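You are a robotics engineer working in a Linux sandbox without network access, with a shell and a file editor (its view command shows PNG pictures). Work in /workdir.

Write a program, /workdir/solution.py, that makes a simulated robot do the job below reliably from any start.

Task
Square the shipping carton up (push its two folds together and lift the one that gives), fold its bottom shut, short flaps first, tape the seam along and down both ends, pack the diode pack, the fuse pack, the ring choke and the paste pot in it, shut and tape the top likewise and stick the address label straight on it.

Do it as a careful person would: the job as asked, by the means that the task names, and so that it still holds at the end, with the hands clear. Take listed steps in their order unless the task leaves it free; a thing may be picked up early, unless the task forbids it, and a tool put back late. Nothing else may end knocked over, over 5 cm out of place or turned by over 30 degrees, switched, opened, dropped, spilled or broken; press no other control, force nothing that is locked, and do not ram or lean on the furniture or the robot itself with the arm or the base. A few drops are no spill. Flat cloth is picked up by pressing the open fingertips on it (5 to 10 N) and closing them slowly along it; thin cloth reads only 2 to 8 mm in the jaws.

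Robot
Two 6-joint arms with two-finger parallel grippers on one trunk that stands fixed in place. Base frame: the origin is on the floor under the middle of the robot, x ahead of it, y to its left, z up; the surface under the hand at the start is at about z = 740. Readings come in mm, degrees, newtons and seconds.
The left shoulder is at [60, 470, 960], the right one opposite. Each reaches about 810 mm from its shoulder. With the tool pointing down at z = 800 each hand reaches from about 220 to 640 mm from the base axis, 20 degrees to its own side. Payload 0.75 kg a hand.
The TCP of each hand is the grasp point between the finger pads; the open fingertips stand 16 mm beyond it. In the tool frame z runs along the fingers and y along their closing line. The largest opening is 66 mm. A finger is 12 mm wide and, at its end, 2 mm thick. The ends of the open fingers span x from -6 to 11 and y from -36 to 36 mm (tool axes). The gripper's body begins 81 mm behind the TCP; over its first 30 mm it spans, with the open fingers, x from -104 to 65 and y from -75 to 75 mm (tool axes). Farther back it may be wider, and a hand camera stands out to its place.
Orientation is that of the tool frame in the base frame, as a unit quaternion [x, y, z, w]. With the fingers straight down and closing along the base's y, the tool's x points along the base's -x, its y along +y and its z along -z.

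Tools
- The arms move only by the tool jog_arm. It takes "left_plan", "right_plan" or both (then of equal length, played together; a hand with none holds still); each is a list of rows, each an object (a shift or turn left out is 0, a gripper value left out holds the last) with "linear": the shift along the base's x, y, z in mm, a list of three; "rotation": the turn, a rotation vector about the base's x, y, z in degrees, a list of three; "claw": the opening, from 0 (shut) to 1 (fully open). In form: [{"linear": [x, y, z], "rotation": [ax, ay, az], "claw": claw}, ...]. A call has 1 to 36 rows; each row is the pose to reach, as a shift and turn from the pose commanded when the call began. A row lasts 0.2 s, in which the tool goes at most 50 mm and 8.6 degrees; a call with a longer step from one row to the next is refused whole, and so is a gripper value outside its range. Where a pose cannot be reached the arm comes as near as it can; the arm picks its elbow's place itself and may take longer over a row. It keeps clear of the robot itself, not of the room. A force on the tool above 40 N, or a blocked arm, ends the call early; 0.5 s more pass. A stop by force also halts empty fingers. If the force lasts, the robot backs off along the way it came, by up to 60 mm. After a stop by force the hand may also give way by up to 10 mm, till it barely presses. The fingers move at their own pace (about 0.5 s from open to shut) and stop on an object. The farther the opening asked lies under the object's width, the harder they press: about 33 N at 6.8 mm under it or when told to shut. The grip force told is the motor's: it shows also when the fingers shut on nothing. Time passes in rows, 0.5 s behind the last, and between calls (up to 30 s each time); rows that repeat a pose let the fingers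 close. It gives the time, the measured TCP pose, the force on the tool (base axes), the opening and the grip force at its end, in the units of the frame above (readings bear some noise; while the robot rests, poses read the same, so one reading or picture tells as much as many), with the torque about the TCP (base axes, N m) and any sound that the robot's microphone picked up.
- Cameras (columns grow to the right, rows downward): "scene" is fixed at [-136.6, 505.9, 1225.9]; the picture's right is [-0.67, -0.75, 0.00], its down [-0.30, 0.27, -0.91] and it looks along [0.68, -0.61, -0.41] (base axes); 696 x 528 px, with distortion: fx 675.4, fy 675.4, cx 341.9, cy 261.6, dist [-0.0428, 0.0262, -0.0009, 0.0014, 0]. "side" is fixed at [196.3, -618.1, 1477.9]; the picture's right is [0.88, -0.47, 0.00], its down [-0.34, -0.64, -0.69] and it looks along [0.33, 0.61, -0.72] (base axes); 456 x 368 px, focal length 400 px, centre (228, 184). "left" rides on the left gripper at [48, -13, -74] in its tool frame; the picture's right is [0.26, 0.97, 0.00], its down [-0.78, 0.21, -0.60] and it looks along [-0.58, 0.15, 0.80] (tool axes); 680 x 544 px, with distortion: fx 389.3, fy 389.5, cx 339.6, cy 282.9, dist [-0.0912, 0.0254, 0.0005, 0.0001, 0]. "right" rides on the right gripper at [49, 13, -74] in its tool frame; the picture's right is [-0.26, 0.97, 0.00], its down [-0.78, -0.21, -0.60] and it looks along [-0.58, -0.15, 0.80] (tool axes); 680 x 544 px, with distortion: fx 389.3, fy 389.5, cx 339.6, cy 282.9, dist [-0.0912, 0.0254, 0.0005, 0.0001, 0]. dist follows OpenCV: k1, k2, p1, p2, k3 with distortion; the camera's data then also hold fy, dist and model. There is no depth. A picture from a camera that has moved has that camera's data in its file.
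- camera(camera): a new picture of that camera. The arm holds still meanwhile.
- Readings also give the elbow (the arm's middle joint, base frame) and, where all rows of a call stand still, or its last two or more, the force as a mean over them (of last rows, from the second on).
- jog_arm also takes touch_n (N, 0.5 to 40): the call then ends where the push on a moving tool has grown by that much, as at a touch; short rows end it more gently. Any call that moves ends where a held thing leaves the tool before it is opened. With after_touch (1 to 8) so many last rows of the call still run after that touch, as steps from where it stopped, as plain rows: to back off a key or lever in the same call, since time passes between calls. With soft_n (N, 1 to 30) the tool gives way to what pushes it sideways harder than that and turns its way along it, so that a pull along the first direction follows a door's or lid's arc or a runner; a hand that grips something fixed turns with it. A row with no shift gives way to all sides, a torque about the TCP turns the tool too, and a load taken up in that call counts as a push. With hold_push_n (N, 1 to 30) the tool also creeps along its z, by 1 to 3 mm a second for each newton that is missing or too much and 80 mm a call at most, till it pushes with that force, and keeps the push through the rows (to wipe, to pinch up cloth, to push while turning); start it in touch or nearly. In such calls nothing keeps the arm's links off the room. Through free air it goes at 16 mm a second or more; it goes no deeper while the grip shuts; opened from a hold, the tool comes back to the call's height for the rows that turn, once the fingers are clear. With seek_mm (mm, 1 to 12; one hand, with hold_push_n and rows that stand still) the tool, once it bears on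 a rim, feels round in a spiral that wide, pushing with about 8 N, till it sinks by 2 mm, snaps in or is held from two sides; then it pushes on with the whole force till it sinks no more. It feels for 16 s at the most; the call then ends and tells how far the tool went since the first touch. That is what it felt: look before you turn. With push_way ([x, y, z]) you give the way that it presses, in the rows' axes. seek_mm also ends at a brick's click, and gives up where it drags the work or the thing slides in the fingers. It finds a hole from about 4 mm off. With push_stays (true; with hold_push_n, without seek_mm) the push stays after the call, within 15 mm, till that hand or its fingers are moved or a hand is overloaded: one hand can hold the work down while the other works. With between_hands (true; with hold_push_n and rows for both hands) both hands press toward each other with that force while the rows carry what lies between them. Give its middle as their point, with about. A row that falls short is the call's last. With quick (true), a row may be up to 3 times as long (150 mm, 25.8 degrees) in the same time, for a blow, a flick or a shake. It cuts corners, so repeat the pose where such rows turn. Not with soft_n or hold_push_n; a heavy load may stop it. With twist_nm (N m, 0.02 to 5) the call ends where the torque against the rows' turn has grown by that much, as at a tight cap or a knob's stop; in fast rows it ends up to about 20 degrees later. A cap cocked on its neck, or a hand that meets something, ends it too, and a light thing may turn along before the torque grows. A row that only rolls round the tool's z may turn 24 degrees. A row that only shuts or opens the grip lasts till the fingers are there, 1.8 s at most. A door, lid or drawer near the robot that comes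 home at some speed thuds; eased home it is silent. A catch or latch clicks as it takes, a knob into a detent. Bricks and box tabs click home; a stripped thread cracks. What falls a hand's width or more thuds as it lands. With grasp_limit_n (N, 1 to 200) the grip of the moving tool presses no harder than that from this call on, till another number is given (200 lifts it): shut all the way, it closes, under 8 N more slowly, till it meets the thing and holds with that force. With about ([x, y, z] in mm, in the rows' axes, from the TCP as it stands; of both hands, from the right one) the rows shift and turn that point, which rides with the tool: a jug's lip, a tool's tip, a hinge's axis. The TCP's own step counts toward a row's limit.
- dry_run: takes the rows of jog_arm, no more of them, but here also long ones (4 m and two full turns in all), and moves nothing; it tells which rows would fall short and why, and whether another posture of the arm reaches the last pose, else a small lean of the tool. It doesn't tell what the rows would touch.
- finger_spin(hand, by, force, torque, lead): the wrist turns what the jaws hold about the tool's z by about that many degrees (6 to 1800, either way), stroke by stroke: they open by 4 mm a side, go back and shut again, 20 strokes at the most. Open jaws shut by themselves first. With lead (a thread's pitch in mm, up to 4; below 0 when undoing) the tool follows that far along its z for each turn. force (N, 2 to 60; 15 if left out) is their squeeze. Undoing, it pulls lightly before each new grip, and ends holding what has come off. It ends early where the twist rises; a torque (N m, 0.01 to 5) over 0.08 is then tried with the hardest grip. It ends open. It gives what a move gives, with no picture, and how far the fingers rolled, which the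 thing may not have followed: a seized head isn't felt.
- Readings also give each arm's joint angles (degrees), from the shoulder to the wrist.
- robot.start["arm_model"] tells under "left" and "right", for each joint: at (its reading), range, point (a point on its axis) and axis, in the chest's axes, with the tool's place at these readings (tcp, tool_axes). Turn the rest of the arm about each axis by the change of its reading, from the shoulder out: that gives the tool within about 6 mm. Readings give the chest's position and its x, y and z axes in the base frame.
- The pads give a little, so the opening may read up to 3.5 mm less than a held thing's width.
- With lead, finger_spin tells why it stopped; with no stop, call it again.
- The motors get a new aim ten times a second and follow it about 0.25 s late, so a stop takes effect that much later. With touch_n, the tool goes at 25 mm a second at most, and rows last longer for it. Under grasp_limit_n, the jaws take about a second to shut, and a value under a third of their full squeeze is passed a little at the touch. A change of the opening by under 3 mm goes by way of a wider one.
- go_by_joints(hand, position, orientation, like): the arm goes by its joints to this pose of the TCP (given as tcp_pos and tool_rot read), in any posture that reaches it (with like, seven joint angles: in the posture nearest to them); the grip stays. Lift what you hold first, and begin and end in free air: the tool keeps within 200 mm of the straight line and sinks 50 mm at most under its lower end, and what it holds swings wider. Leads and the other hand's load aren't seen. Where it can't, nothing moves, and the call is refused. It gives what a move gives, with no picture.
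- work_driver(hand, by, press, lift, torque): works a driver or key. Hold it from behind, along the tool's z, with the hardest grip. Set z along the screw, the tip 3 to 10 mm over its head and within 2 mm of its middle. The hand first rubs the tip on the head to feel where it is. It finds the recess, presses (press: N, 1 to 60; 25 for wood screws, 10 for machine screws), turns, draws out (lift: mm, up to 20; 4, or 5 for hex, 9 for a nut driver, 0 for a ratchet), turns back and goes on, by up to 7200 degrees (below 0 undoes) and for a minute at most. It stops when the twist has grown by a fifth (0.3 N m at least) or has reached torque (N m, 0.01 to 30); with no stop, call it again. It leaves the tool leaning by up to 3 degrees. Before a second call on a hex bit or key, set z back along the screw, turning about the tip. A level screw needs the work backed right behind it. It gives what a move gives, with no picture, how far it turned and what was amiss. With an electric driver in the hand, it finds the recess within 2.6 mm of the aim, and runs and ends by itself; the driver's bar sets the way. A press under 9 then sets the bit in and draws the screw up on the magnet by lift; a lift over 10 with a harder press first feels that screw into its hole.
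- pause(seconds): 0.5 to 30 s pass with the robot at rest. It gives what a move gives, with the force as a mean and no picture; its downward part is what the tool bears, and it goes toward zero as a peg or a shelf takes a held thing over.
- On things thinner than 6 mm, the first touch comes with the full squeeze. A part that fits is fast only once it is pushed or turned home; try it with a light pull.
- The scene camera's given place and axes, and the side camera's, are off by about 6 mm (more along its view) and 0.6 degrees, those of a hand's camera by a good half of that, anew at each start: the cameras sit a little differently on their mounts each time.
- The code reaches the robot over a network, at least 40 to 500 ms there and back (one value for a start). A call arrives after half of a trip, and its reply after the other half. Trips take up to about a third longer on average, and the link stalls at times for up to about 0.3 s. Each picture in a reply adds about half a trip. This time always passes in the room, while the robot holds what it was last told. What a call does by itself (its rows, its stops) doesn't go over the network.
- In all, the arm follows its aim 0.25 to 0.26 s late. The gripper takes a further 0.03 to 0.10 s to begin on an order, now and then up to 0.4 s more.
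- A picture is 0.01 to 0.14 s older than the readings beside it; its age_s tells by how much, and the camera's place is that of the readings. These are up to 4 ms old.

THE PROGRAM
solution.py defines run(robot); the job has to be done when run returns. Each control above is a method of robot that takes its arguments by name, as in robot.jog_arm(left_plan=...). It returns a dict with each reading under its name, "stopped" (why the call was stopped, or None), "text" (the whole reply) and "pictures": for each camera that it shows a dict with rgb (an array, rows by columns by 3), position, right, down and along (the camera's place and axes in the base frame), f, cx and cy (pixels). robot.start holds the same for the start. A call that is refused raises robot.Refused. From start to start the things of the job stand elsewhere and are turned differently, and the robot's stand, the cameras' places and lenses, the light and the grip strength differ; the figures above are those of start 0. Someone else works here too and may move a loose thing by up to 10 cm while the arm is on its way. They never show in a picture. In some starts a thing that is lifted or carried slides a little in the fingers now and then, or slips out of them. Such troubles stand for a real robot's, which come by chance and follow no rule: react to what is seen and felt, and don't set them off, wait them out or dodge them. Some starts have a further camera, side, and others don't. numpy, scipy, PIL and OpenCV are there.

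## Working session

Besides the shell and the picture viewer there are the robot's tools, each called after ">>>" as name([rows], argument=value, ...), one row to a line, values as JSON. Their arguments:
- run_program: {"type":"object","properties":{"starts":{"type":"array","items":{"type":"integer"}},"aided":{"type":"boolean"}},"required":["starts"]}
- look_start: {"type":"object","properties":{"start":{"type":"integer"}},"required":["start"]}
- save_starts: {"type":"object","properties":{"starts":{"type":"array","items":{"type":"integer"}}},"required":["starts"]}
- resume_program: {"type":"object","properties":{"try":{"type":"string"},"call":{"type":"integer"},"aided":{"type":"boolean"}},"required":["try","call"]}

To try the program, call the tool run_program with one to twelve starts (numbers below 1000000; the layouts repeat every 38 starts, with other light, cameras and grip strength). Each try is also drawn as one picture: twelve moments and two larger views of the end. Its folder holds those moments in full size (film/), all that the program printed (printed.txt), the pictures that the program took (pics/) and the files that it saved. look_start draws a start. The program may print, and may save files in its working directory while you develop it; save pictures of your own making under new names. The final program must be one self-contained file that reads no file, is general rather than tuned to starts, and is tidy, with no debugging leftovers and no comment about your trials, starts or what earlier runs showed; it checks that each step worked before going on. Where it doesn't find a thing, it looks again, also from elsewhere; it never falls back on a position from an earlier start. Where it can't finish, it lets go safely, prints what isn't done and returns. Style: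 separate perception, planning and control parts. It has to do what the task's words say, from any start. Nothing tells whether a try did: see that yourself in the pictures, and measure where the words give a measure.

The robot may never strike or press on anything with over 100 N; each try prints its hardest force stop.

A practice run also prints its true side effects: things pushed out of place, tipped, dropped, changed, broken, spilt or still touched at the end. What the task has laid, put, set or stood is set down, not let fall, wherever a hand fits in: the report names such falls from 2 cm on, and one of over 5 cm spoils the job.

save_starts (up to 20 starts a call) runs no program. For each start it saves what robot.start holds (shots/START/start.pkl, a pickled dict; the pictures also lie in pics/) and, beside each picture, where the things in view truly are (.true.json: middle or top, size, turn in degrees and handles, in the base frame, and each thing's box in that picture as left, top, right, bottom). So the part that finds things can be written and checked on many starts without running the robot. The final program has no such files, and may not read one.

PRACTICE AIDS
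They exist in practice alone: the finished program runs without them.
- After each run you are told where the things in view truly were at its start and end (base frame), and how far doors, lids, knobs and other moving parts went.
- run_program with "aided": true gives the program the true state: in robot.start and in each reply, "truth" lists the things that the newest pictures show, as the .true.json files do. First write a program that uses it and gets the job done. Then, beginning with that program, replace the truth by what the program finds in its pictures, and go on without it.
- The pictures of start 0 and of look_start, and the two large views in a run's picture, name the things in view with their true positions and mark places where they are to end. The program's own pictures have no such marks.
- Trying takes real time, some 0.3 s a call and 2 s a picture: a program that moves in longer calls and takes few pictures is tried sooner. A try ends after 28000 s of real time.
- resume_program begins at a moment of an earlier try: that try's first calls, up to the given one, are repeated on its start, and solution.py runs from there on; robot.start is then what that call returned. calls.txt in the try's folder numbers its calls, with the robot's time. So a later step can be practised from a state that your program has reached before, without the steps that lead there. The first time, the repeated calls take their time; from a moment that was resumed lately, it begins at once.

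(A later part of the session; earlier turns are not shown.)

```bash
cd /workdir && sed -n 1,420p prog/d_stages.py
```

```text
from d_planning import *


# ======================================================================================
# Planning of the steps: where the carton is to stand, and how each hand meets it
# ======================================================================================

ENOUGH = 12.0
ROLLS = tuple(range(-180, 180, 30))
TIP = np.array([(x, y, 16.0) for x in (-2, 8) for y in (-2, 2)])
SHANK = np.array([(x, y, 0.0) for x in (-6, 11) for y in (-8, 8)])


@dataclass
class Plan:
    """For each hand a function that gives its pose, and how safe the whole is; below 0 it is not."""
    score: float
    tools: dict

    def poses(self, *sample):
        return {hand: tool(*sample) for hand, tool in self.tools.items()}

    def ways(self, samples):
        return {hand: [tool(*sample) for sample in samples] for hand, tool in self.tools.items()}


@dataclass
class Wish:
    """One hand's part in a step: its pose as tool(value, *sample), and the values to choose from."""
    hand: str
    tool: object
    options: list
    gap: float = 0
    elbow: float = FREE_ELBOW
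    load: np.ndarray = field(default_factory=lambda: NO_BALLS)
    standoff: float = STANDOFF


def plan_hands(scene, samples, cartons, *wishes, touched=('carton', 'table')):
    """Chooses for one hand after the other. cartons holds the carton's state at each sample, or is None."""
    fixed = scene.only(*(name for name in touched if name != 'carton' and name not in scene.goods))
    near = [fixed + (carton.blocks() if carton else []) for carton in cartons or [None] * len(samples)]
    plan, other = Plan(AMPLE, {}), None
    for wish in wishes:
        reach = Reach(wish.hand, scene.blocks(*touched), near, wish.gap, wish.load, wish.elbow, other)
        score, plan.tools[wish.hand] = reach.best(wish.tool, samples, wish.options, wish.standoff)
        plan.score = min(plan.score, score)
        if score < -20:
            return Plan(score, {rest.hand: functools.partial(rest.tool, rest.options[0][1]) for rest in wishes} | plan.tools)
        balls = np.vstack([finger_balls(round(wish.gap)), wish.load, body_balls(wish.hand)])
        other = [arm_balls(wish.hand, joints, balls) for joints in postures(wish.hand, plan.ways(samples)[wish.hand])]
    return plan


@functools.cache
def stances(azimuths, leans, rolls=ROLLS):
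    """Tool axes to choose from, each with a cost; the first azimuth and the first lean cost nothing."""
    return [(abs(azimuth - azimuths[0]) / 20 + abs(lean - leans[0]) / 6, leaning(azimuth, lean, roll))
            for azimuth in azimuths for lean in leans for roll in rolls]


def lowest(tool):
    return apply(tool, TIP)[:, 2].min()


def toward_shoulder(hand, point):
    return atan2(*(SHOULDER[hand] - point)[1::-1])


def clearance(scene, cartons):
    """The least distance between the carton, in any of these states, and the other things or the bench's edge."""
    points = np.array([carton.points() for carton in cartons])
    gaps = block_gaps(points, 0, scene.blocks('carton', 'table', 'stand'))
    inward = (points - scene.edge[:3, 3]) @ scene.edge[:3, 0]
    return np.minimum(gaps, np.where(points[..., 2] < scene.table + 5, inward + 15, np.inf).min(1))


def passage(scene, way):
    """The clearance along a way; as much as is lacking at its start is forgiven until it has left there."""
    gaps = clearance(scene, way)
    return (gaps + max(ENOUGH - gaps[0], 0) * np.linspace(1.5, 0, len(way)).clip(0, 1)).min()


def slides(start, goal):
    """Ways over the bench: shifting and turning at once, shifting first, or turning first."""
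    swing, shift = wrap(yaw_of(goal.frame) - yaw_of(start.frame)), goal.middle - start.middle
    even = np.linspace(0, 1, 7)
    early, late = (2 * even).clip(0, 1), (2 * even - 1).clip(0, 1)
    return [[start.moved(along * shift, around * swing) for along, around in zip(*shares)]
            for shares in ((even, even), (early, late), (late, early))]


def best_slide(scene, start, goal):
    best = (-np.inf, None)
    for way in slides(start, goal):
        if best[0] < ENOUGH:
            best = max(best, (passage(scene, way), way), key=lambda pair: pair[0])
    return best


def best_place(carton, seeds, scores, moving=4.0):
    """Where the least of scores(carton there) is highest; any move from the present place has a cost.

    seeds are rows of x, y and yaw for the carton's middle. Returns that score and the carton there.
    """
    here = np.append(carton.middle[:2], yaw_of(carton.frame))
    best = {'value': -np.inf}

    def consider(place):
        change = place - here
        there = carton.moved(np.append(change[:2], 0), change[2]) if change.any() else carton
        cost = moving * change.any() + np.hypot(*change[:2]) / 150 + abs(change[2]) / 60
        score = ENOUGH
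        for part in itertools.chain([ENOUGH], scores(there)):
            score = min(score, part)
            value = score - cost - 30 * (score < 0)
            if value <= best['value']:
                return False
        best.update(value=value, score=score, carton=there, place=place)
        return True

    for place in [here] + [np.array(seed, float) for seed in seeds]:
        consider(place)
    for size in (1, 0.5):
        steps = size * np.vstack([np.diag((24, 24, 10)), np.diag((-24, -24, -10))])
        for _ in range(6):
            if not any(consider(best['place'] + step) for step in steps):
                break
    return best['score'], best['carton']


def grid(xs, ys, yaws):
    return list(itertools.product(xs, ys, yaws))


def plan_look(scene, hand, mount, other, point, azimuth, elevation, distance, steady):
    """A pose from which the hand's camera sees the point from about that side; if steady, at just that elevation."""
    def tool(value):
        swing, rise, far, roll = value
        ray = -(heading(azimuth + swing) * cos(elevation + rise) + Z * sin(elevation + rise))
        camera = axes_from(ray, np.cross(ray, heading(azimuth + swing) - Z)) @ rot_z(roll) @ rot_x(-15)
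        return pose(camera, point - ray * distance * far) @ inverse(mount)

    options = [(abs(swing) / 8 + abs(rise) / 4 + abs(far - 1) * 20 + abs(roll) / 40, (swing, rise, far, roll))
               for swing in (-50, -25, 0, 25, 50) for rise in ((0,) if steady else (-24, -12, 0, 12)) for far in (0.8, 1, 1.3, 1.7)
               for roll in (-90, -45, 0, 45, 90, 180)]
    score, tool = Reach(hand, scene.blocks(), gap=FULL_GAP, other=[other]).best(tool, [()], options)
    return Plan(score, {hand: tool})


def plan_retreat(scene, hand, tool, gap, load, other):
    """A pose a little farther from everything, or None if the hand is clear."""
    reach = Reach(hand, scene.blocks(), gap=gap, load=load, other=[other] * 2)
    if reach.margins([[tool]])[0] > ENOUGH:
        return None
    away = unit((tool[:3, 3] - (scene.carton.middle if scene.carton else SHOULDER[OTHER[hand]])) * (1, 1, 0) + 1e-6)
    goals = [shifted(tool, 45 * unit(way)) for way in (-tool[:3, 2], Z - tool[:3, 2], Z, away + Z, away)]
    margins = reach.margins([[goal] for goal in goals]) + reach.margins([[blend(tool, goal, 0.4)] for goal in goals])
    return goals[int(np.argmax(margins + (4, 3, 4, 0, 0)))] if margins.max() > -60 else None


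# ---- Squaring up. In the carton's footing the left fold lies at x = -100 and the right one at +240.

def plan_drag(scene, way, hands):
    """Fingertips that press on the flat carton and take it along."""
    def wish(hand):
        along = 40 if len(hands) == 1 else {'left': -75, 'right': 150}[hand]
        azimuth = toward_shoulder(hand, apply(way[0].footing(), along * X))

        def tool(stance, carton):
            return touching(rot_z(azimuth) @ stance, apply(carton.footing(), (along, 0, 10)), Z)
        return Wish(hand, tool, stances((0, -30, 30), (15, 30, 42, 52), (-180, -90, 0, 90)))
    return plan_hands(scene, [(carton,) for carton in way[::2]], None, *map(wish, hands))


def leading(stance):
    """The fingertip's corner that leads along -x, and its height above the lowest one."""
    corners_ = TIP @ stance.T
    index = np.argmin(corners_[:, 0] - 1e-3 * corners_[:, 2])
    return TIP[index], corners_[index, 2] - corners_[:, 2].min()


@functools.cache
def fold_stances(hand):
    """The folds lock unless a corner of the fingertip meets them at the height of the hinge."""
    leans, rises = {'left': ((24, 32, 40), (2.6, 4.8)), 'right': ((19, 25, 32), (0, 6))}[hand]
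    return [(cost, stance) for cost, stance in stances((0, -20, 20, -40, 40), leans)
            if (SHANK @ stance.T)[:, 0].min() > (TIP @ stance.T)[:, 0].min() + 1 and rises[0] <= leading(stance)[1] <= rises[1]]


def plan_opening(scene, carton):
    """The left fingertip rests on the bench at its fold; the right one follows the fold that rises."""
    footing = carton.footing()

    def left(stance, skew, out):
        corner, rise = leading(stance)
        return footing @ with_tip_at(rot_z(180) @ stance, np.array([-LENGTH / 2 - out, 0, rise]), corner)

    def right(stance, skew, out):
        fold = np.array([LENGTH / 2 + WIDTH * cos(skew) + out, 0, BOARD + 0.8 + WIDTH * sin(skew)])
        return footing @ with_tip_at(stance, fold, leading(stance)[0])

    samples = [(FLAT, 12), (FLAT, -5), (30, -5), (60, -5), (20, 20)]
    return plan_hands(scene, samples, [replace(carton, skew=skew) for skew, _ in samples],
                      Wish('left', left, fold_stances('left'), elbow=LOADED_ELBOW, standoff=30),
                      Wish('right', right, fold_stances('right'), standoff=30))


def plan_overbend(scene, carton):
    """The left fingertip pins a flap of the lowest wall; the right one leads the right wall past the square."""
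    footing = carton.footing()

    def left(value, angle, radius, off):
        stance, along = value
        return footing @ touching(stance, np.array([along, -106, BOARD]), Z)

    def right(stance, angle, radius, off):
        outward, normal = np.array([cos(angle), 0, sin(angle)]), np.array([sin(angle), 0, -cos(angle)])
        point = np.array([LENGTH / 2, -15, BOARD]) + radius * outward + off * normal
        return footing @ with_tip_at(stance, point, leading(stance)[0])

    pins = [(cost + (40 - along) / 15, (stance, along)) for along in (40, 5, -30)
            for cost, stance in stances((-115, -135), (52, 45, 58), (-90, -60, -30, 0, 30, 60, 90))]
    samples = [(10, 165, BOARD), (30, 133, 17), (60, 133, 7), (90, 133, BOARD), (135, 133, BOARD), (60, 150, 30)]
    return plan_hands(scene, samples, [replace(carton, skew=skew) for skew in (21, 35, 62, 90, 135, 90)],
                      Wish('left', left, pins), Wish('right', right, fold_stances('right'), standoff=30))


def squaring_scores(scene, carton):
    yield clearance(scene, [replace(carton, skew=skew) for skew in (FLAT, 90, 135)]).min()
    yield plan_opening(scene, carton).score
    yield plan_overbend(scene, carton).score
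    square = replace(carton, skew=90)
    yield max(plan_pinch(scene, carry_way(scene, square, stood_up(scene, square, x))).score for x in (390, 440))


# ---- Moving the squared carton

def stood_up(scene, carton, x):
    """The squared carton, that far ahead, after a quarter turn that brings its near flaps up."""
    return Carton(flat_pose(x, *carton.middle[1:], yaw_of(carton.frame)), carton.skew).on(scene.table)


def squeeze_frame(start, goal):
    """In the carton's frame: the middle between the fingertips, x toward the right hand's wall and z up.

    For a quarter turn it lies low on the side that is to rise, so that the carton's own weight turns it.
    Also returns half the width there and the angle of that turn.
    """
    rotation = start.frame[:3, :3]
    axis = int(abs(rotation[1, 1]) > 0.6 * abs(rotation[1, 0]) and abs(rotation[2, 1]) < 0.5)
    up, rising = rotation[2].round(), goal.frame[2, :3].round()
    axes = axes_from(up, -np.sign(rotation[1, axis]) * np.eye(3)[axis])
    roll = atan2(rising @ axes[:, 1], rising @ up)
    return pose(axes, (rising * (84, 0, 62) - up * (48, 0, 62)) * (abs(roll) > 1)), OUTER[axis], roll


def carry_way(scene, start, goal):
    """The carton lifted, rolled about the line between the hands, and set down."""
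    grip, _, roll = squeeze_frame(start, goal)
    first, last = (carton.frame @ pose(grip[:3, :3]) for carton in (start, goal))
    swing = wrap(yaw_of(last) - yaw_of(first))
    frames = [pose(rot_z(yaw_of(first) + share * swing) @ rot_x(share * roll) @ grip[:3, :3].T,
                   (1 - share) * first[:3, 3] + share * last[:3, 3]) for share in np.linspace(0, 1, 13)]
    lifts = np.interp(range(13), (0, 7, 10, 12), (3, 16, 16, 6)) * (abs(roll) > 1)
    return [start] + [start.at(frame).on(scene.table + lift) for frame, lift in zip(frames, lifts)] + [goal]


def pivoting(rotation, point, normal):
    """Tool pose whose foremost fingertip corner, or the middle of such an edge, meets a face at the point."""
    depths = TIP @ rotation.T @ normal
    return with_tip_at(rotation, point, np.average(TIP, 0, np.exp((depths.min() - depths) / 0.4)))


def plan_carry(scene, start, goal):
    """A fingertip on each of two opposite walls. The right hand turns with the carton, so as not to brake it."""
    grip, half, roll = squeeze_frame(start, goal)
    way = carry_way(scene, start, goal)

    def left(value, carton, out):
        held = carton.frame @ grip
        follows, stance = value
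        level = rot_z(yaw_of(held if follows else start.frame @ grip))
        return pivoting(level @ stance, apply(held, -(half + out) * X), -held[:3, 0])

    def right(stance, carton, out):
        return carton.frame @ grip @ pivoting(stance, (half + out) * X, X)

    turning = abs(wrap(yaw_of(goal.frame @ grip) - yaw_of(start.frame @ grip))) > 15
    rolls = (-180, -120, -60, 0, 60, 120)
    pivots = [(cost, (follows, stance)) for follows in ((1, 0) if turning else (1,))
              for cost, stance in stances((180, 160, 200, 140, 220), (45, 35, 55, 65), rolls)]
    drivers = [(cost + abs(tilt) / 20, rot_x(tilt - roll / 2) @ stance) for tilt in (0, -15, 15, -30, 30)
               for cost, stance in stances((0,), (50, 40, 60), rolls)]
    cartons = [way[k] for k in (0, 0, 4, 7, 10, -1, -1)]
    plan = plan_hands(scene, list(zip(cartons, (20, 0, 0, 0, 0, 0, 20))), cartons,
                      Wish('left', left, pivots, standoff=30), Wish('right', right, drivers, standoff=30))
    return Plan(min(plan.score, passage(scene, way[1::2])), plan.tools)


def plan_tumble(scene, carton):
    """Where the carton is to be after the next quarter turn that brings its shut end down."""
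    def scores(there):
        yield plan_carry(scene, carton, there).score
        if carton.standing:
            yield plan_carry(scene, there, tumbled(there, way)).score

    def tumbled(start, angle):
        return start.at(start.frame @ pose(rot_y(angle))).on(scene.table)

    found = []
    for way in (90, -90):
        if tumbled(carton, way).frame[2, 2] < 0.5:
            found.append(best_place(tumbled(carton, way), (), scores, 0))
    return max(found, key=lambda pair: pair[0])[1]


@functools.cache
def pinches(index):
    """Grips on the edge of a flap, in its frame, each with a cost."""
    return [(abs(along) / 20 + abs(slant) / 15, pose(rot_x(slant) @ axes_from(-Z, side * Y), (BOARD / 2, along, FLAP - 15)))
            for along in ((0,) if index < 2 else (0, -40, 40)) for slant in (0, -18, 18, -35, 35, -50, 50) for side in (-1, 1)]


def plan_pinch(scene, way):
    """One hand holds a flap that stands straight out, and leads the carton along the way."""
    start = way[0]

    def tool(grip, carton):
        return carton.frame @ grip

    options = [(cost + 2 * (index < 2), inverse(start.frame) @ start.flap(index, 0) @ grip) for index in range(4)
               if abs(start.up[index]) < 15 and start.flap(index, 0)[2, 3] > scene.table + 40 for cost, grip in pinches(index)]
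    return max((plan_hands(scene, [(carton,) for carton in way], way, Wish(hand, tool, options, 30)) for hand in HANDS[::-1]),
               key=lambda plan: plan.score)


def best_way(scene, start, goal):
    """The clearance on a way to the goal, and that way: over the bench, or with a quarter turn."""
    if start.standing == goal.standing:
        return best_slide(scene, start, goal)
    way = carry_way(scene, start, goal)
    return passage(scene, way[1::2]), way


def reaching_scores(scene, start, goal):
    """How safely the carton gets from one place to another."""
    if goal is not start and start.pinchable:
        score, way = best_way(scene, start, goal)
        yield score
        yield plan_pinch(scene, way).score
    elif goal is not start and start.skew > 45:
        yield plan_carry(scene, start, goal).score
    elif goal is not start:
        yield best_slide(scene, start, goal)[0]


# ---- Folding. Flap 0 or 3 is the right hand's, flap 1 or 2 the left's.

SHORT_FLAP, LONG_FLAP = {'right': 0, 'left': 1}, {'right': 3, 'left': 2}


def on_flap(carton, index, radius=50):
    """The fingertip on the outside of a flap at any angle; the stance's azimuth counts from the wall's normal."""
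    level = carton.walls()[index][0][:3, :3]
    hinged = functools.cache(functools.partial(carton.flap, index))

    def tool(stance, angle, out):
        flap = hinged(angle)
        return touching(level @ stance, apply(flap, (BOARD + out, 0, radius)), flap[:3, 0])
    return tool


def plan_short_flaps(scene, carton):
    samples = [(0, 20), (0, 0), (45, 0), (90, 0), (130, 0), (60, 0)]
    cartons = [replace(carton, up=(angle, angle, 0, 0)) for angle, _ in samples]
    return plan_hands(scene, samples, cartons, *(Wish(hand, on_flap(carton, SHORT_FLAP[hand]),
                                                      stances((0, -30, 30), (25, 20, 32, 40))) for hand in HANDS))


def short_flap_scores(scene, carton):
    yield clearance(scene, [carton]).min()
    yield plan_short_flaps(scene, carton).score


def plan_first_long_flap(scene, carton):
    """The right fingers, spread, hold both short flaps down while the left hand folds its long flap."""
    fold = on_flap(carton, LONG_FLAP['left'])

    def spreader(stance, angle, out, height):
        return carton.frame @ with_tip_at(stance, np.array([0, -20 - sin(8) * max(height - 47, 0), height]))

    samples = [(0, 20, 130), (0, 0, 22), (45, 0, 22), (90, 0, 22), (90, 0, 130)]
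    return plan_hands(scene, samples, None, Wish('right', spreader, stances((-90,), (8,), (180,)), 50, standoff=0),
                      Wish('left', lambda stance, angle, out, height: fold(stance, angle, out),
                           stances((10, -10, 30, 50), (47, 54, 40), (180, 150, -150, 120, -120, 0))))


def plan_second_long_flap(scene, carton, left):
    """The right hand folds its long flap while the left, at the pose left, keeps the other one down."""
    samples = [(0, 20), (0, 0), (45, 0), (90, 0), (45, 0)]
    cartons = [replace(carton, up=(90, 90, 90, angle)) for angle, _ in samples]
    return plan_hands(scene, samples, cartons, Wish('left', lambda *_: left, [(0, None)], standoff=0),
                      Wish('right', on_flap(carton, LONG_FLAP['right'], 56), stances((0, -25, 25), (35, 28, 42))))


# ---- Taping. The roller runs toward the robot; a station is its place along the seam, its height
# above the top, and the gun's tilt toward the way it runs.

GUN_GRIP = pose(axes_from(-Z, -X), (-193, 32, -11))
NOSE = np.array([(ROLLER * cos(a), ROLLER * sin(a), -GUN_HALF) for a in range(0, 360, 10)])


def gun_on_nose(table, foot, yaw, pitch):
    """The gun with its handle raised by pitch and its roller on the bench."""
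    rotation = rot_z(yaw) @ rot_y(pitch)
    return pose(rotation, np.append((foot + GUN_HALF * rotation[:, 2])[:2], table - (NOSE @ rotation.T)[:, 2].min()))


def plan_raising(scene, gun):
```

```bash
cd /workdir && sed -n 420,660p prog/d_stages.py; cat prog/d_planning.py
```

```text
def plan_raising(scene, gun):
    """The gun would pivot in the jaws if lifted level, so it is drawn up on its nose; the tool takes the share of that way."""
    def tool(value, share):
        foot, yaw = value
        drawn = np.interp(share, (0.07, 0.75), (0, 1))
        return gun_on_nose(scene.table, (1 - drawn) * gun[:3, 3] + drawn * foot,
                           yaw_of(gun) + drawn * (yaw - yaw_of(gun)), 90 * share) @ GUN_GRIP

    options = [(np.linalg.norm((x, y) - gun[:2, 3]) / 60 + abs(yaw + 90) / 15, (np.array([x, y, 0]), yaw))
               for x in (400, 450, 500) for y in (-380, -430, -480, -530) for yaw in (-90, -110, -70)]
    load = moved_balls(inverse(GUN_GRIP), GUN_BALLS[GUN_BALLS[:, 0] < -60])
    return plan_hands(replace(scene, gun=None), [(share,) for share in (0, 0.25, 0.5, 0.75, 1)], None,
                      Wish('right', tool, options, 30, 54, load, 0), touched=('table',))


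def seam_frame(carton):
    return carton.frame @ flat_pose(0, 0, OUTER[2], 180)


def gun_at(carton, along, height, tilt):
    return seam_frame(carton) @ pose(rot_z(90) @ rot_y(90) @ rot_z(tilt), (along, 0, height))


def gun_wrench(tool, force):
    """What the hand has to bear for the gun's weight and for a force at its roller."""
    gun, tcp, weight = tool @ inverse(GUN_GRIP), tool[:3, 3], GUN_WEIGHT * Z
    moment = np.cross(gun[:3, 3] - tcp, force) + np.cross(apply(gun, GUN_MIDDLE) - tcp, weight)
    return np.append(force + 1.4 * weight, moment / 1000)


def roller_force(tool, moment, way):
    """How hard the roller presses that way, told by the moment about the fingers, which reads truest."""
    idle, loaded = (gun_wrench(tool, force)[3:] @ tool[:3, 2] for force in (0 * way, way))
    return (-moment @ tool[:3, 2] - idle) / (loaded - idle)


def gun_way(scene, start, goal, load):
    """Poses for straight moves, on which the gun keeps hanging as it does."""
    def tool(corners_, leg, share):
        return blend(corners_[leg], corners_[leg + 1], share)

    top = max(start[2, 3], goal[2, 3])
    options = [(rise / 30 + abs(late - 0.5) * 2, (start, shifted(via, Z * (top + rise - via[2, 3])), goal)) for rise in (0, 40, 80)
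               for late in (0, 0.5, 1) for via in (blend(start, goal, late), pose(blend(start, goal, 0.5)[:3, :3], (start[0, 3], goal[1, 3], 0)),
                                                   pose(blend(start, goal, 0.5)[:3, :3], (goal[0, 3], start[1, 3], 0)))]
    samples = [(0, 0.33), (0, 0.67), (0, 1), (1, 0.33), (1, 0.67)]
    _, best = Reach('right', scene.blocks(), gap=22, load=load, elbow=54).best(tool, samples, options)
    return [best(0, 1), goal]


def plan_taping(scene, carton):
    """The right hand's tool takes a station and the share of the last tilt; the left one presses and braces."""
    def right(last_tilt, along, height, share, aside=0):
        return shifted(gun_at(carton, along, height, 5 + share * (last_tilt - 5)) @ GUN_GRIP, -aside * carton.frame[:3, 1])

    stations = [(-140, -40, 0, 110), (-135, -40, 0), (-112, 24, 0), (-5, 13, 0), (94, 13, 0.1), (118, 20, 1),
                (131, 8, 1), (116, -46, 1), (150, -30, 0.3), (170, 60, 0.1)]
    gun = Wish('right', right, [(0, 64), (3, 58), (6, 52)], 22, LOADED_ELBOW, moved_balls(inverse(GUN_GRIP), GUN_BALLS), 0)
    return plan_hands(replace(scene, gun=None), stations, None, gun, touched=('carton',))


def plan_pressing(scene, carton, taping, bracing):
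    """The left hand straddles the seam until the tape holds, then braces the carton beside the seam."""
    spot, gap = ((-10, 52), 0) if bracing else ((-52, 0), FULL_GAP)
    stations = [(-5, 13, 0), (45, 13, 0.05), (94, 13, 0.1), (116, -46, 1)] if bracing else [(-112, 24, 0), (-5, 13, 0)]

    def left(stance, *_):
        return carton.frame @ touching(stance, np.append(spot, OUTER[2]), Z)

    options = stances((90, 70, 110), (45, 38, 52), (180, 120, -120, 0)) if bracing else stances((140, 125, 160), (38, 30, 46), (180, 0))
    gun = Wish('right', lambda _, *station: taping.tools['right'](*station), [(0, None)], 22,
               load=moved_balls(inverse(GUN_GRIP), GUN_BALLS), standoff=0)
    return plan_hands(replace(scene, gun=None), stations, [replace(carton, up=SHUT)] * len(stations), gun, Wish('left', left, options, gap))


def plan_shutting(scene, carton, left):
    """The right hand straddles the seam and shuts both long flaps, so that the left one can take the pose left."""
    def right(stance, height):
        return carton.frame @ touching(stance, np.array([58, 0, OUTER[2] + height]), Z)

    return plan_hands(scene, [(0,), (70,)], None, Wish('left', lambda *_: left, [(0, None)], FULL_GAP, standoff=0),
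                      Wish('right', right, stances((0, 180), (0, 10, 20), (0, 180)), FULL_GAP, standoff=0))


def taping_scores(scene, carton):
    taping = plan_taping(scene, carton)
    yield taping.score
    for bracing in (True, False):
        pressing = plan_pressing(scene, carton, taping, bracing)
        yield pressing.score + 4
    yield plan_shutting(scene, carton, pressing.tools['left']()).score + 4


def long_flap_scores(scene, carton):
    yield clearance(scene, [carton]).min()
    yield from taping_scores(scene, carton)
    first = plan_first_long_flap(scene, carton)
    yield first.score
    yield plan_second_long_flap(scene, carton, first.tools['left'](90, 0, 0)).score


# ---- Packing. The left hand brings each good from the tray to a spot on the bench; the right one,
# which can lean so as to pass between the flaps, puts it in. A good's frame has x along its length.

SLOTS = {'diode pack': (32, 26), 'ring choke': (22, -43), 'fuse pack': (-32, 36), 'paste pot': (-37, -43)}
PACKING_LEAN = 30


def grip_of(name, lean, roll, height, offset=0):
    """The tool in the good's frame: jaws level and across it, the wrist leaning toward +x, the tip at that height."""
    middle = (height + GOODS[name][2]) / 2
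    return with_tip_at(leaning(0, lean, roll), np.array([offset - (middle - height) * sin(lean) / cos(lean), 0, height]))


def turned_goods(name, frame):
    """The frames that look alike to the hand."""
    return [frame @ flat_pose(0, 0, 0, yaw) for yaw in range(0, 360, 20 if name in ROUND else 180)]


def plan_taking(scene, hand, name, frame, grips):
    """The tool takes a height above the good. Jaws may come in askew, as the good turns into them."""
    def tool(value, height):
        return shifted(value[0], height * Z)

    if not grips:
        return Plan(-99, {}), None
    askew = [(0, WORLD)] if name in ROUND else [(abs(yaw) / 4 + abs(tilt) / 3, pose(rot_z(yaw) @ rot_x(tilt)))
                                                for yaw in (0, -12, 12) for tilt in (0, -12, 12, -22, 22)]
    centre = pose(None, GOODS[name][2] / 2 * Z)
    options = [(cost + extra, (turned @ centre @ twist @ inverse(centre) @ grip, grip)) for cost, grip in grips
               for turned in turned_goods(name, frame) for extra, twist in askew]
    others = replace(scene, goods={other: place for other, place in scene.goods.items() if other != name})
    touched = ('table',) + ('tray',) * (scene.tray is not None)
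    plan = plan_hands(others, [(0,), (50,)], None, Wish(hand, tool, options, taking_gap(name)), touched=touched)
    return plan, plan.tools[hand].args[0][1]


def taking_gap(name):
    return min(GOODS[name][1] + 20, FULL_GAP) if name in GOODS else 20


def handover_spots(scene, name):
    """Frames on the bench with room for a good and for the right hand that takes it, each with a cost."""
    spots = [(abs(y + 90) / 100, flat_pose(x, y, scene.table, toward_shoulder('left', np.array([x, y, 0])) + swing))
             for x in (scene.edge[0, 3] + 65, 400, 460, 520) for y in (-20, -60, -100, -140, -180) for swing in (0, -25)]
    frames, blocks = np.array([frame for _, frame in spots]), scene.blocks('table', name)
    reach = Reach('right', blocks, gap=FULL_GAP)
    grip = packing_grip('ring choke')
    room = np.maximum(*(reach.margins((frames @ turned @ grip)[:, None]) for turned in (WORLD, flat_pose(0, 0, 0, 180))))
    return list(itertools.compress(spots, (room > 10) & (block_gaps(frames[:, None, :3, 3], 0, blocks) > 55)))


def plan_handover(scene, name, grips, hand='left'):
    """Where a hand sets a thing down; the tool takes a height above that place."""
    def tool(value, height):
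        return shifted(value, height * Z)

    options = [(cost + extra, frame @ turned @ grip) for cost, frame in handover_spots(scene, name) for extra, grip in grips
               for turned in (WORLD, flat_pose(0, 0, 0, 180))[:1 + (hand == 'right' or name == 'label')]]
    if not options:
        return Plan(-99, {})
    return plan_hands(scene, [(0,), (50,)], None, Wish(hand, tool, options, FULL_GAP), touched=('table',))


def handover_grips(scene, name):
    """The left hand's grips on a good, each with a cost that also tells how well it can then be set down."""
    grips = [grip_of(name, lean, roll, 4 if name == 'ring choke' else 8) for lean in (18, 26, 34, 42, 50) for roll in (0, 180)]
    scores = [plan_handover(scene, name, [(0, grip)]).score for grip in grips]
    return [(max(ENOUGH - score, 0) + index / 4, grip) for index, (score, grip) in enumerate(zip(scores, grips)) if score > 0]


def packing_grip(name):
    """High on the good and toward its outer end, so that the gripper's body just passes over the long flap."""
    return grip_of(name, PACKING_LEAN, 0, 6 if name == 'ring choke' else 13, abs(SLOTS[name][1]) - 43)


def slot_of(carton, name):
    along, across = SLOTS[name]
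    return carton.frame @ flat_pose(along, across, -SHORT_HINGE, -90 * np.sign(across))


def plan_placing(scene, carton, name):
    """The hand enters steeply and near the middle, and leans over once its camera is between the flaps.

    The tool takes the height above the slot.
    """
    along, across = SLOTS[name]
    grip, tilt = packing_grip(name), (abs(along) - 14) / 2

    def tool(_, height):
        steeper, inward, nearer = (np.interp(height, (0, 16, 36), shares) for shares in ((0, 6, 12), (0, 4, 8), (0, 0, 0.5)))
        rotation = rot_y(-np.sign(along) * tilt * (1 - nearer)) @ rot_z(-90 * np.sign(across))
        floor = -SHORT_HINGE + 4 + GOODS[name][1] / 2 * sin(tilt)
        tip = apply(pose(rotation, (along * (1 - nearer), across - np.sign(across) * inward, floor + height)) @ grip, FINGERTIP)
        return carton.frame @ with_tip_at(rotation @ rot_y(-steeper) @ grip[:3, :3], tip)

    return plan_hands(replace(scene, goods={}), [(170,), (36,), (0,)], None, Wish('right', tool, [(0, None)], FULL_GAP, standoff=0))


def packing_scores(scene, carton, names):
    yield clearance(scene, [carton]).min()
    for name in names:
        yield plan_placing(scene, carton, name).score
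    yield plan_handover(replace(scene, carton=carton), 'diode pack', [(0, grip_of('diode pack', 34, roll, 8)) for roll in (0, 180)]).score


# ---- Labelling. A label's frame has x from its free end toward its far end.

def label_grip(frame, along, height, tilt):
    return frame @ with_tip_at(axes_from((cos(tilt), 0, -sin(tilt)), Y), np.array([along, 0, height]))


def plan_peeling(scene):
    tool = label_grip(scene.label, 15 - LABEL_SIZE[0] / 2, 3, 50)
    return plan_hands(scene, [()], None, Wish('left', lambda _: tool, [(0, None)], 26), touched=('label', 'feeder'))


def label_place(carton):
    return carton.frame @ pose(None, (0, 20, OUTER[2]))


def plan_laying(scene, carton):
    """The left hand lays the label down as it hangs; the right one dabs it. Each takes its own spot."""
    place = label_place(carton)

    def right(stance, _, spot):
        return touching(stance, apply(place, spot), Z)

    samples = [((-20, 110, 40), (70, -70, 60)), ((-34, 35, 36), (70, -70, 60)), ((-42, 7, 35), (40, 0, 0)),
               ((-75, 14, 35), (40, 0, 0)), ((-110, 70, 35), (0, 0, 0))]
    return plan_hands(scene, samples, [carton] * 5, Wish('left', lambda _, station, spot: label_grip(place, *station), [(0, None)], 10, standoff=0),
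                      Wish('right', right, stances((-130, -100, -70), (25, 15, 35))))


def labelling_scores(scene, carton):
    yield clearance(scene, [carton]).min()
    yield plan_laying(scene, carton).score
from b_models import *


# ======================================================================================
# Planning: clearances, free ways, and the choice among ways to hold the hand
# ======================================================================================

JOINT_WEIGHT = np.array([1.5, 1.5, 1.2, 0.5, 0.6, 0.3])
AMPLE = 20.0           # a margin beyond which one way is as safe as another
STANDOFF = 45.0
FREE_ELBOW, LOADED_ELBOW = 48.0, 62.0    # a straighter arm reads its own weight as an overload


def block_gaps(centres, radii, blocks):
    """For each posture the least distance between its balls and the blocks."""
    least = np.full(centres.shape[:-2], np.inf)
    if centres.size == 0:
        return least
    cloud = centres.reshape(-1, 3)
    low, high = cloud.min(0) - 120, cloud.max(0) + 120
    for frame, half in blocks:
        reach = np.abs(frame[:3, :3]) @ half
        if (frame[:3, 3] - reach < high).all() and (frame[:3, 3] + reach > low).all():
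            beyond = np.abs((centres - frame[:3, 3]) @ frame[:3, :3]) - half
            outside = np.maximum(beyond, 0)
            distance = np.sqrt(np.einsum('...i,...i', outside, outside))
            least = np.minimum(least, (np.where(distance > 0, distance, -5) - radii).min(-1))
    return least


def ball_gaps(centres, radii, others, other_radii):
    """For each posture the least distance between its balls and some other balls."""
    square = (centres ** 2).sum(-1)[..., None] + (others ** 2).sum(-1) - 2 * centres @ others.T
    return ((np.sqrt(np.maximum(square, 0)) - other_radii).min(-1) - radii).min(-1)


def joint_margin(joints, elbow=FREE_ELBOW):
    """How far each posture keeps from the joints' ends, the wrist's singularity and a straight elbow."""
    low = JOINT_LOW + (0, 0, elbow - 12, 0, 6, 0)
    return np.nan_to_num(np.minimum(joints - low, JOINT_HIGH - joints).min(-1) - 5, nan=-99)


@dataclass
class Reach:
    """What a hand has to keep clear of along a row of poses.

    The whole hand clears the blocks; only its body clears those of near, which holds a list of
    blocks for each pose; other holds the other arm's balls for each pose.
    """
    hand: str
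    blocks: list
    near: list = None
    gap: float = 0
    load: np.ndarray = field(default_factory=lambda: NO_BALLS)
    elbow: float = FREE_ELBOW
    other: list = None

    def margins(self, ways, steps=None):
        """The least margin, in mm or degrees, of each of several equally long rows of tool poses."""
        joints = postures(self.hand, np.array(ways))
        margin = joint_margin(joints, self.elbow).min(-1)
        margin[np.nan_to_num(np.abs(np.diff(joints, axis=1))).max((1, 2), initial=0) > 150] = -99
        chosen = np.flatnonzero(margin > -10)
        front = np.vstack([finger_balls(round(self.gap)), self.load])
        for column, step in enumerate(steps or range(joints.shape[1])):
            centres, radii = arm_balls(self.hand, joints[chosen, column], np.vstack([front, body_balls(self.hand)]))
            gaps = block_gaps(centres, radii, self.blocks)
            if self.near:
                gaps = np.minimum(gaps, block_gaps(centres[:, len(front):], radii[len(front):], self.near[step]))
            if self.other:
                gaps = np.minimum(gaps, ball_gaps(centres, radii, *self.other[step]))
            margin[chosen] = np.minimum(margin[chosen], gaps)
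            chosen = chosen[margin[chosen] > -10]
        return margin

    def best(self, tool, samples, options, standoff=0):
        """Of the options, each a cost and a value, the one whose poses tool(value, *sample) leave most margin.

        The hand comes in and leaves along its fingers by standoff. Returns the margin less the
        cost, and the function tool with that value filled in.
        """
        steps = [0, *range(len(samples)), len(samples) - 1]
        backs = np.zeros((len(steps), 1))
        backs[[0, -1]] = standoff
        kept = slice(None) if standoff else slice(1, -1)
        best, options = (-np.inf, -np.inf, None), sorted(options, key=lambda option: option[0])
        for first in range(0, len(options), 24):
            costs, values = zip(*options[first:first + 24])
            if AMPLE - costs[0] <= best[0]:
                break
            ways = np.array([[tool(value, *sample) for sample in samples] for value in values])[:, steps]
            ways[..., :3, 3] -= backs * ways[..., :3, 2]
            margins = self.margins(ways[:, kept], steps[kept])
            scores = np.where(margins < 0, margins - 10, np.maximum(np.minimum(margins, AMPLE) - costs, margins / 10))
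            pick = int(np.argmax(scores + margins / 100))
            best = max(best, (scores[pick], margins[pick], values[pick]), key=lambda found: found[:2])
        return best[0], functools.partial(tool, best[2])


def free_way(hand, start, goal, tool_balls, blocks, other, rng, berth=20.0):
    """Postures to pass through from start to goal; the berth shrinks only where an end lies closer."""
    def gaps(joints):
        centres, radii = arm_balls(hand, joints, tool_balls)
        return np.minimum(block_gaps(centres, radii, blocks), ball_gaps(centres, radii, *other))

    def span(difference):
        return np.linalg.norm(difference * JOINT_WEIGHT, axis=-1)

    ends = np.array([start, goal])
    end_gaps = gaps(ends)

    def clear(a, b):
        joints = np.linspace(a, b, int(span(b - a) / 2) + 2)[1:]
        needed = np.minimum(berth, (end_gaps - 1 + 1.5 * span(joints[:, None] - ends)).min(1))
        return gaps(joints) > needed

    def grow(tree, toward):
        """Extends the tree; tells whether it grew and whether it got there."""
        nearest = int(np.argmin(span(np.array([node for node, _ in tree]) - toward)))
        node = tree[nearest][0]
        free = clear(node, toward)
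        count = len(free) if free.all() else int(np.argmin(free)) - 1
        if count > 0:
            tree.append((node + (toward - node) * count / len(free), nearest))
        return count > 0, count == len(free)

    def to_root(tree):
        index, nodes = len(tree) - 1, []
        while index is not None:
            node, index = tree[index]
            nodes.append(node)
        return nodes

    def shortened(way):
        for _ in range(40):
            along = np.append(0, np.cumsum(span(np.diff(way, axis=0))))
            cut = np.sort(rng.uniform(-0.15, 1.15, 2).clip(0, 1)) * along[-1]
            a, b = np.array([np.interp(cut, along, joint) for joint in way.T]).T
            if ((along > cut[0]) & (along < cut[1])).any() and clear(a, b).all():
                way = np.vstack([way[along < cut[0]], a, b, way[along > cut[1]]])
        return way

    if clear(start, goal).all():
        return ends
    trees = ([(start, None)], [(goal, None)])
    low = np.maximum(ends.min(0) - (25, 55, 10, 50, 50, 50), np.minimum(JOINT_LOW + (10, 10, 50, 10, 16, 10), ends.min(0)))
    high = np.minimum(ends.max(0) + (25, 10, 45, 50, 50, 50), np.maximum(JOINT_HIGH - 10, ends.max(0)))
    for attempt in range(300):
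        first, second = trees[attempt % 2], trees[1 - attempt % 2]
        nearby = (first[rng.integers(len(first))][0] + rng.normal(0, 9, 6) / JOINT_WEIGHT).clip(low, high)
        if grow(first, nearby if attempt % 6 > 3 else low + rng.random(6) * (high - low))[0] and grow(second, first[-1][0])[1]:
            return shortened(np.array(to_root(trees[0])[::-1] + to_root(trees[1])[1:]))
    if berth > 6:
        return free_way(hand, start, goal, tool_balls, blocks, other, rng, berth / 2)
    raise Trouble(f'no free way for the {hand} arm')


def joint_rows(hand, way):
    """The way cut into postures that lie one row apart."""
    rows = []
    for a, b in zip(way, way[1:]):
        for count in itertools.count(max(int(np.abs(b - a).max() / 10), 1)):
            part = np.linspace(a, b, count + 1)
            tools = [forward(hand, joints) for joints in part]
            if (np.max([apart(p, q) for p, q in zip(tools, tools[1:])], axis=0) < (30, 6.5)).all():
                break
        rows += list(part[1:])
    return rows
```

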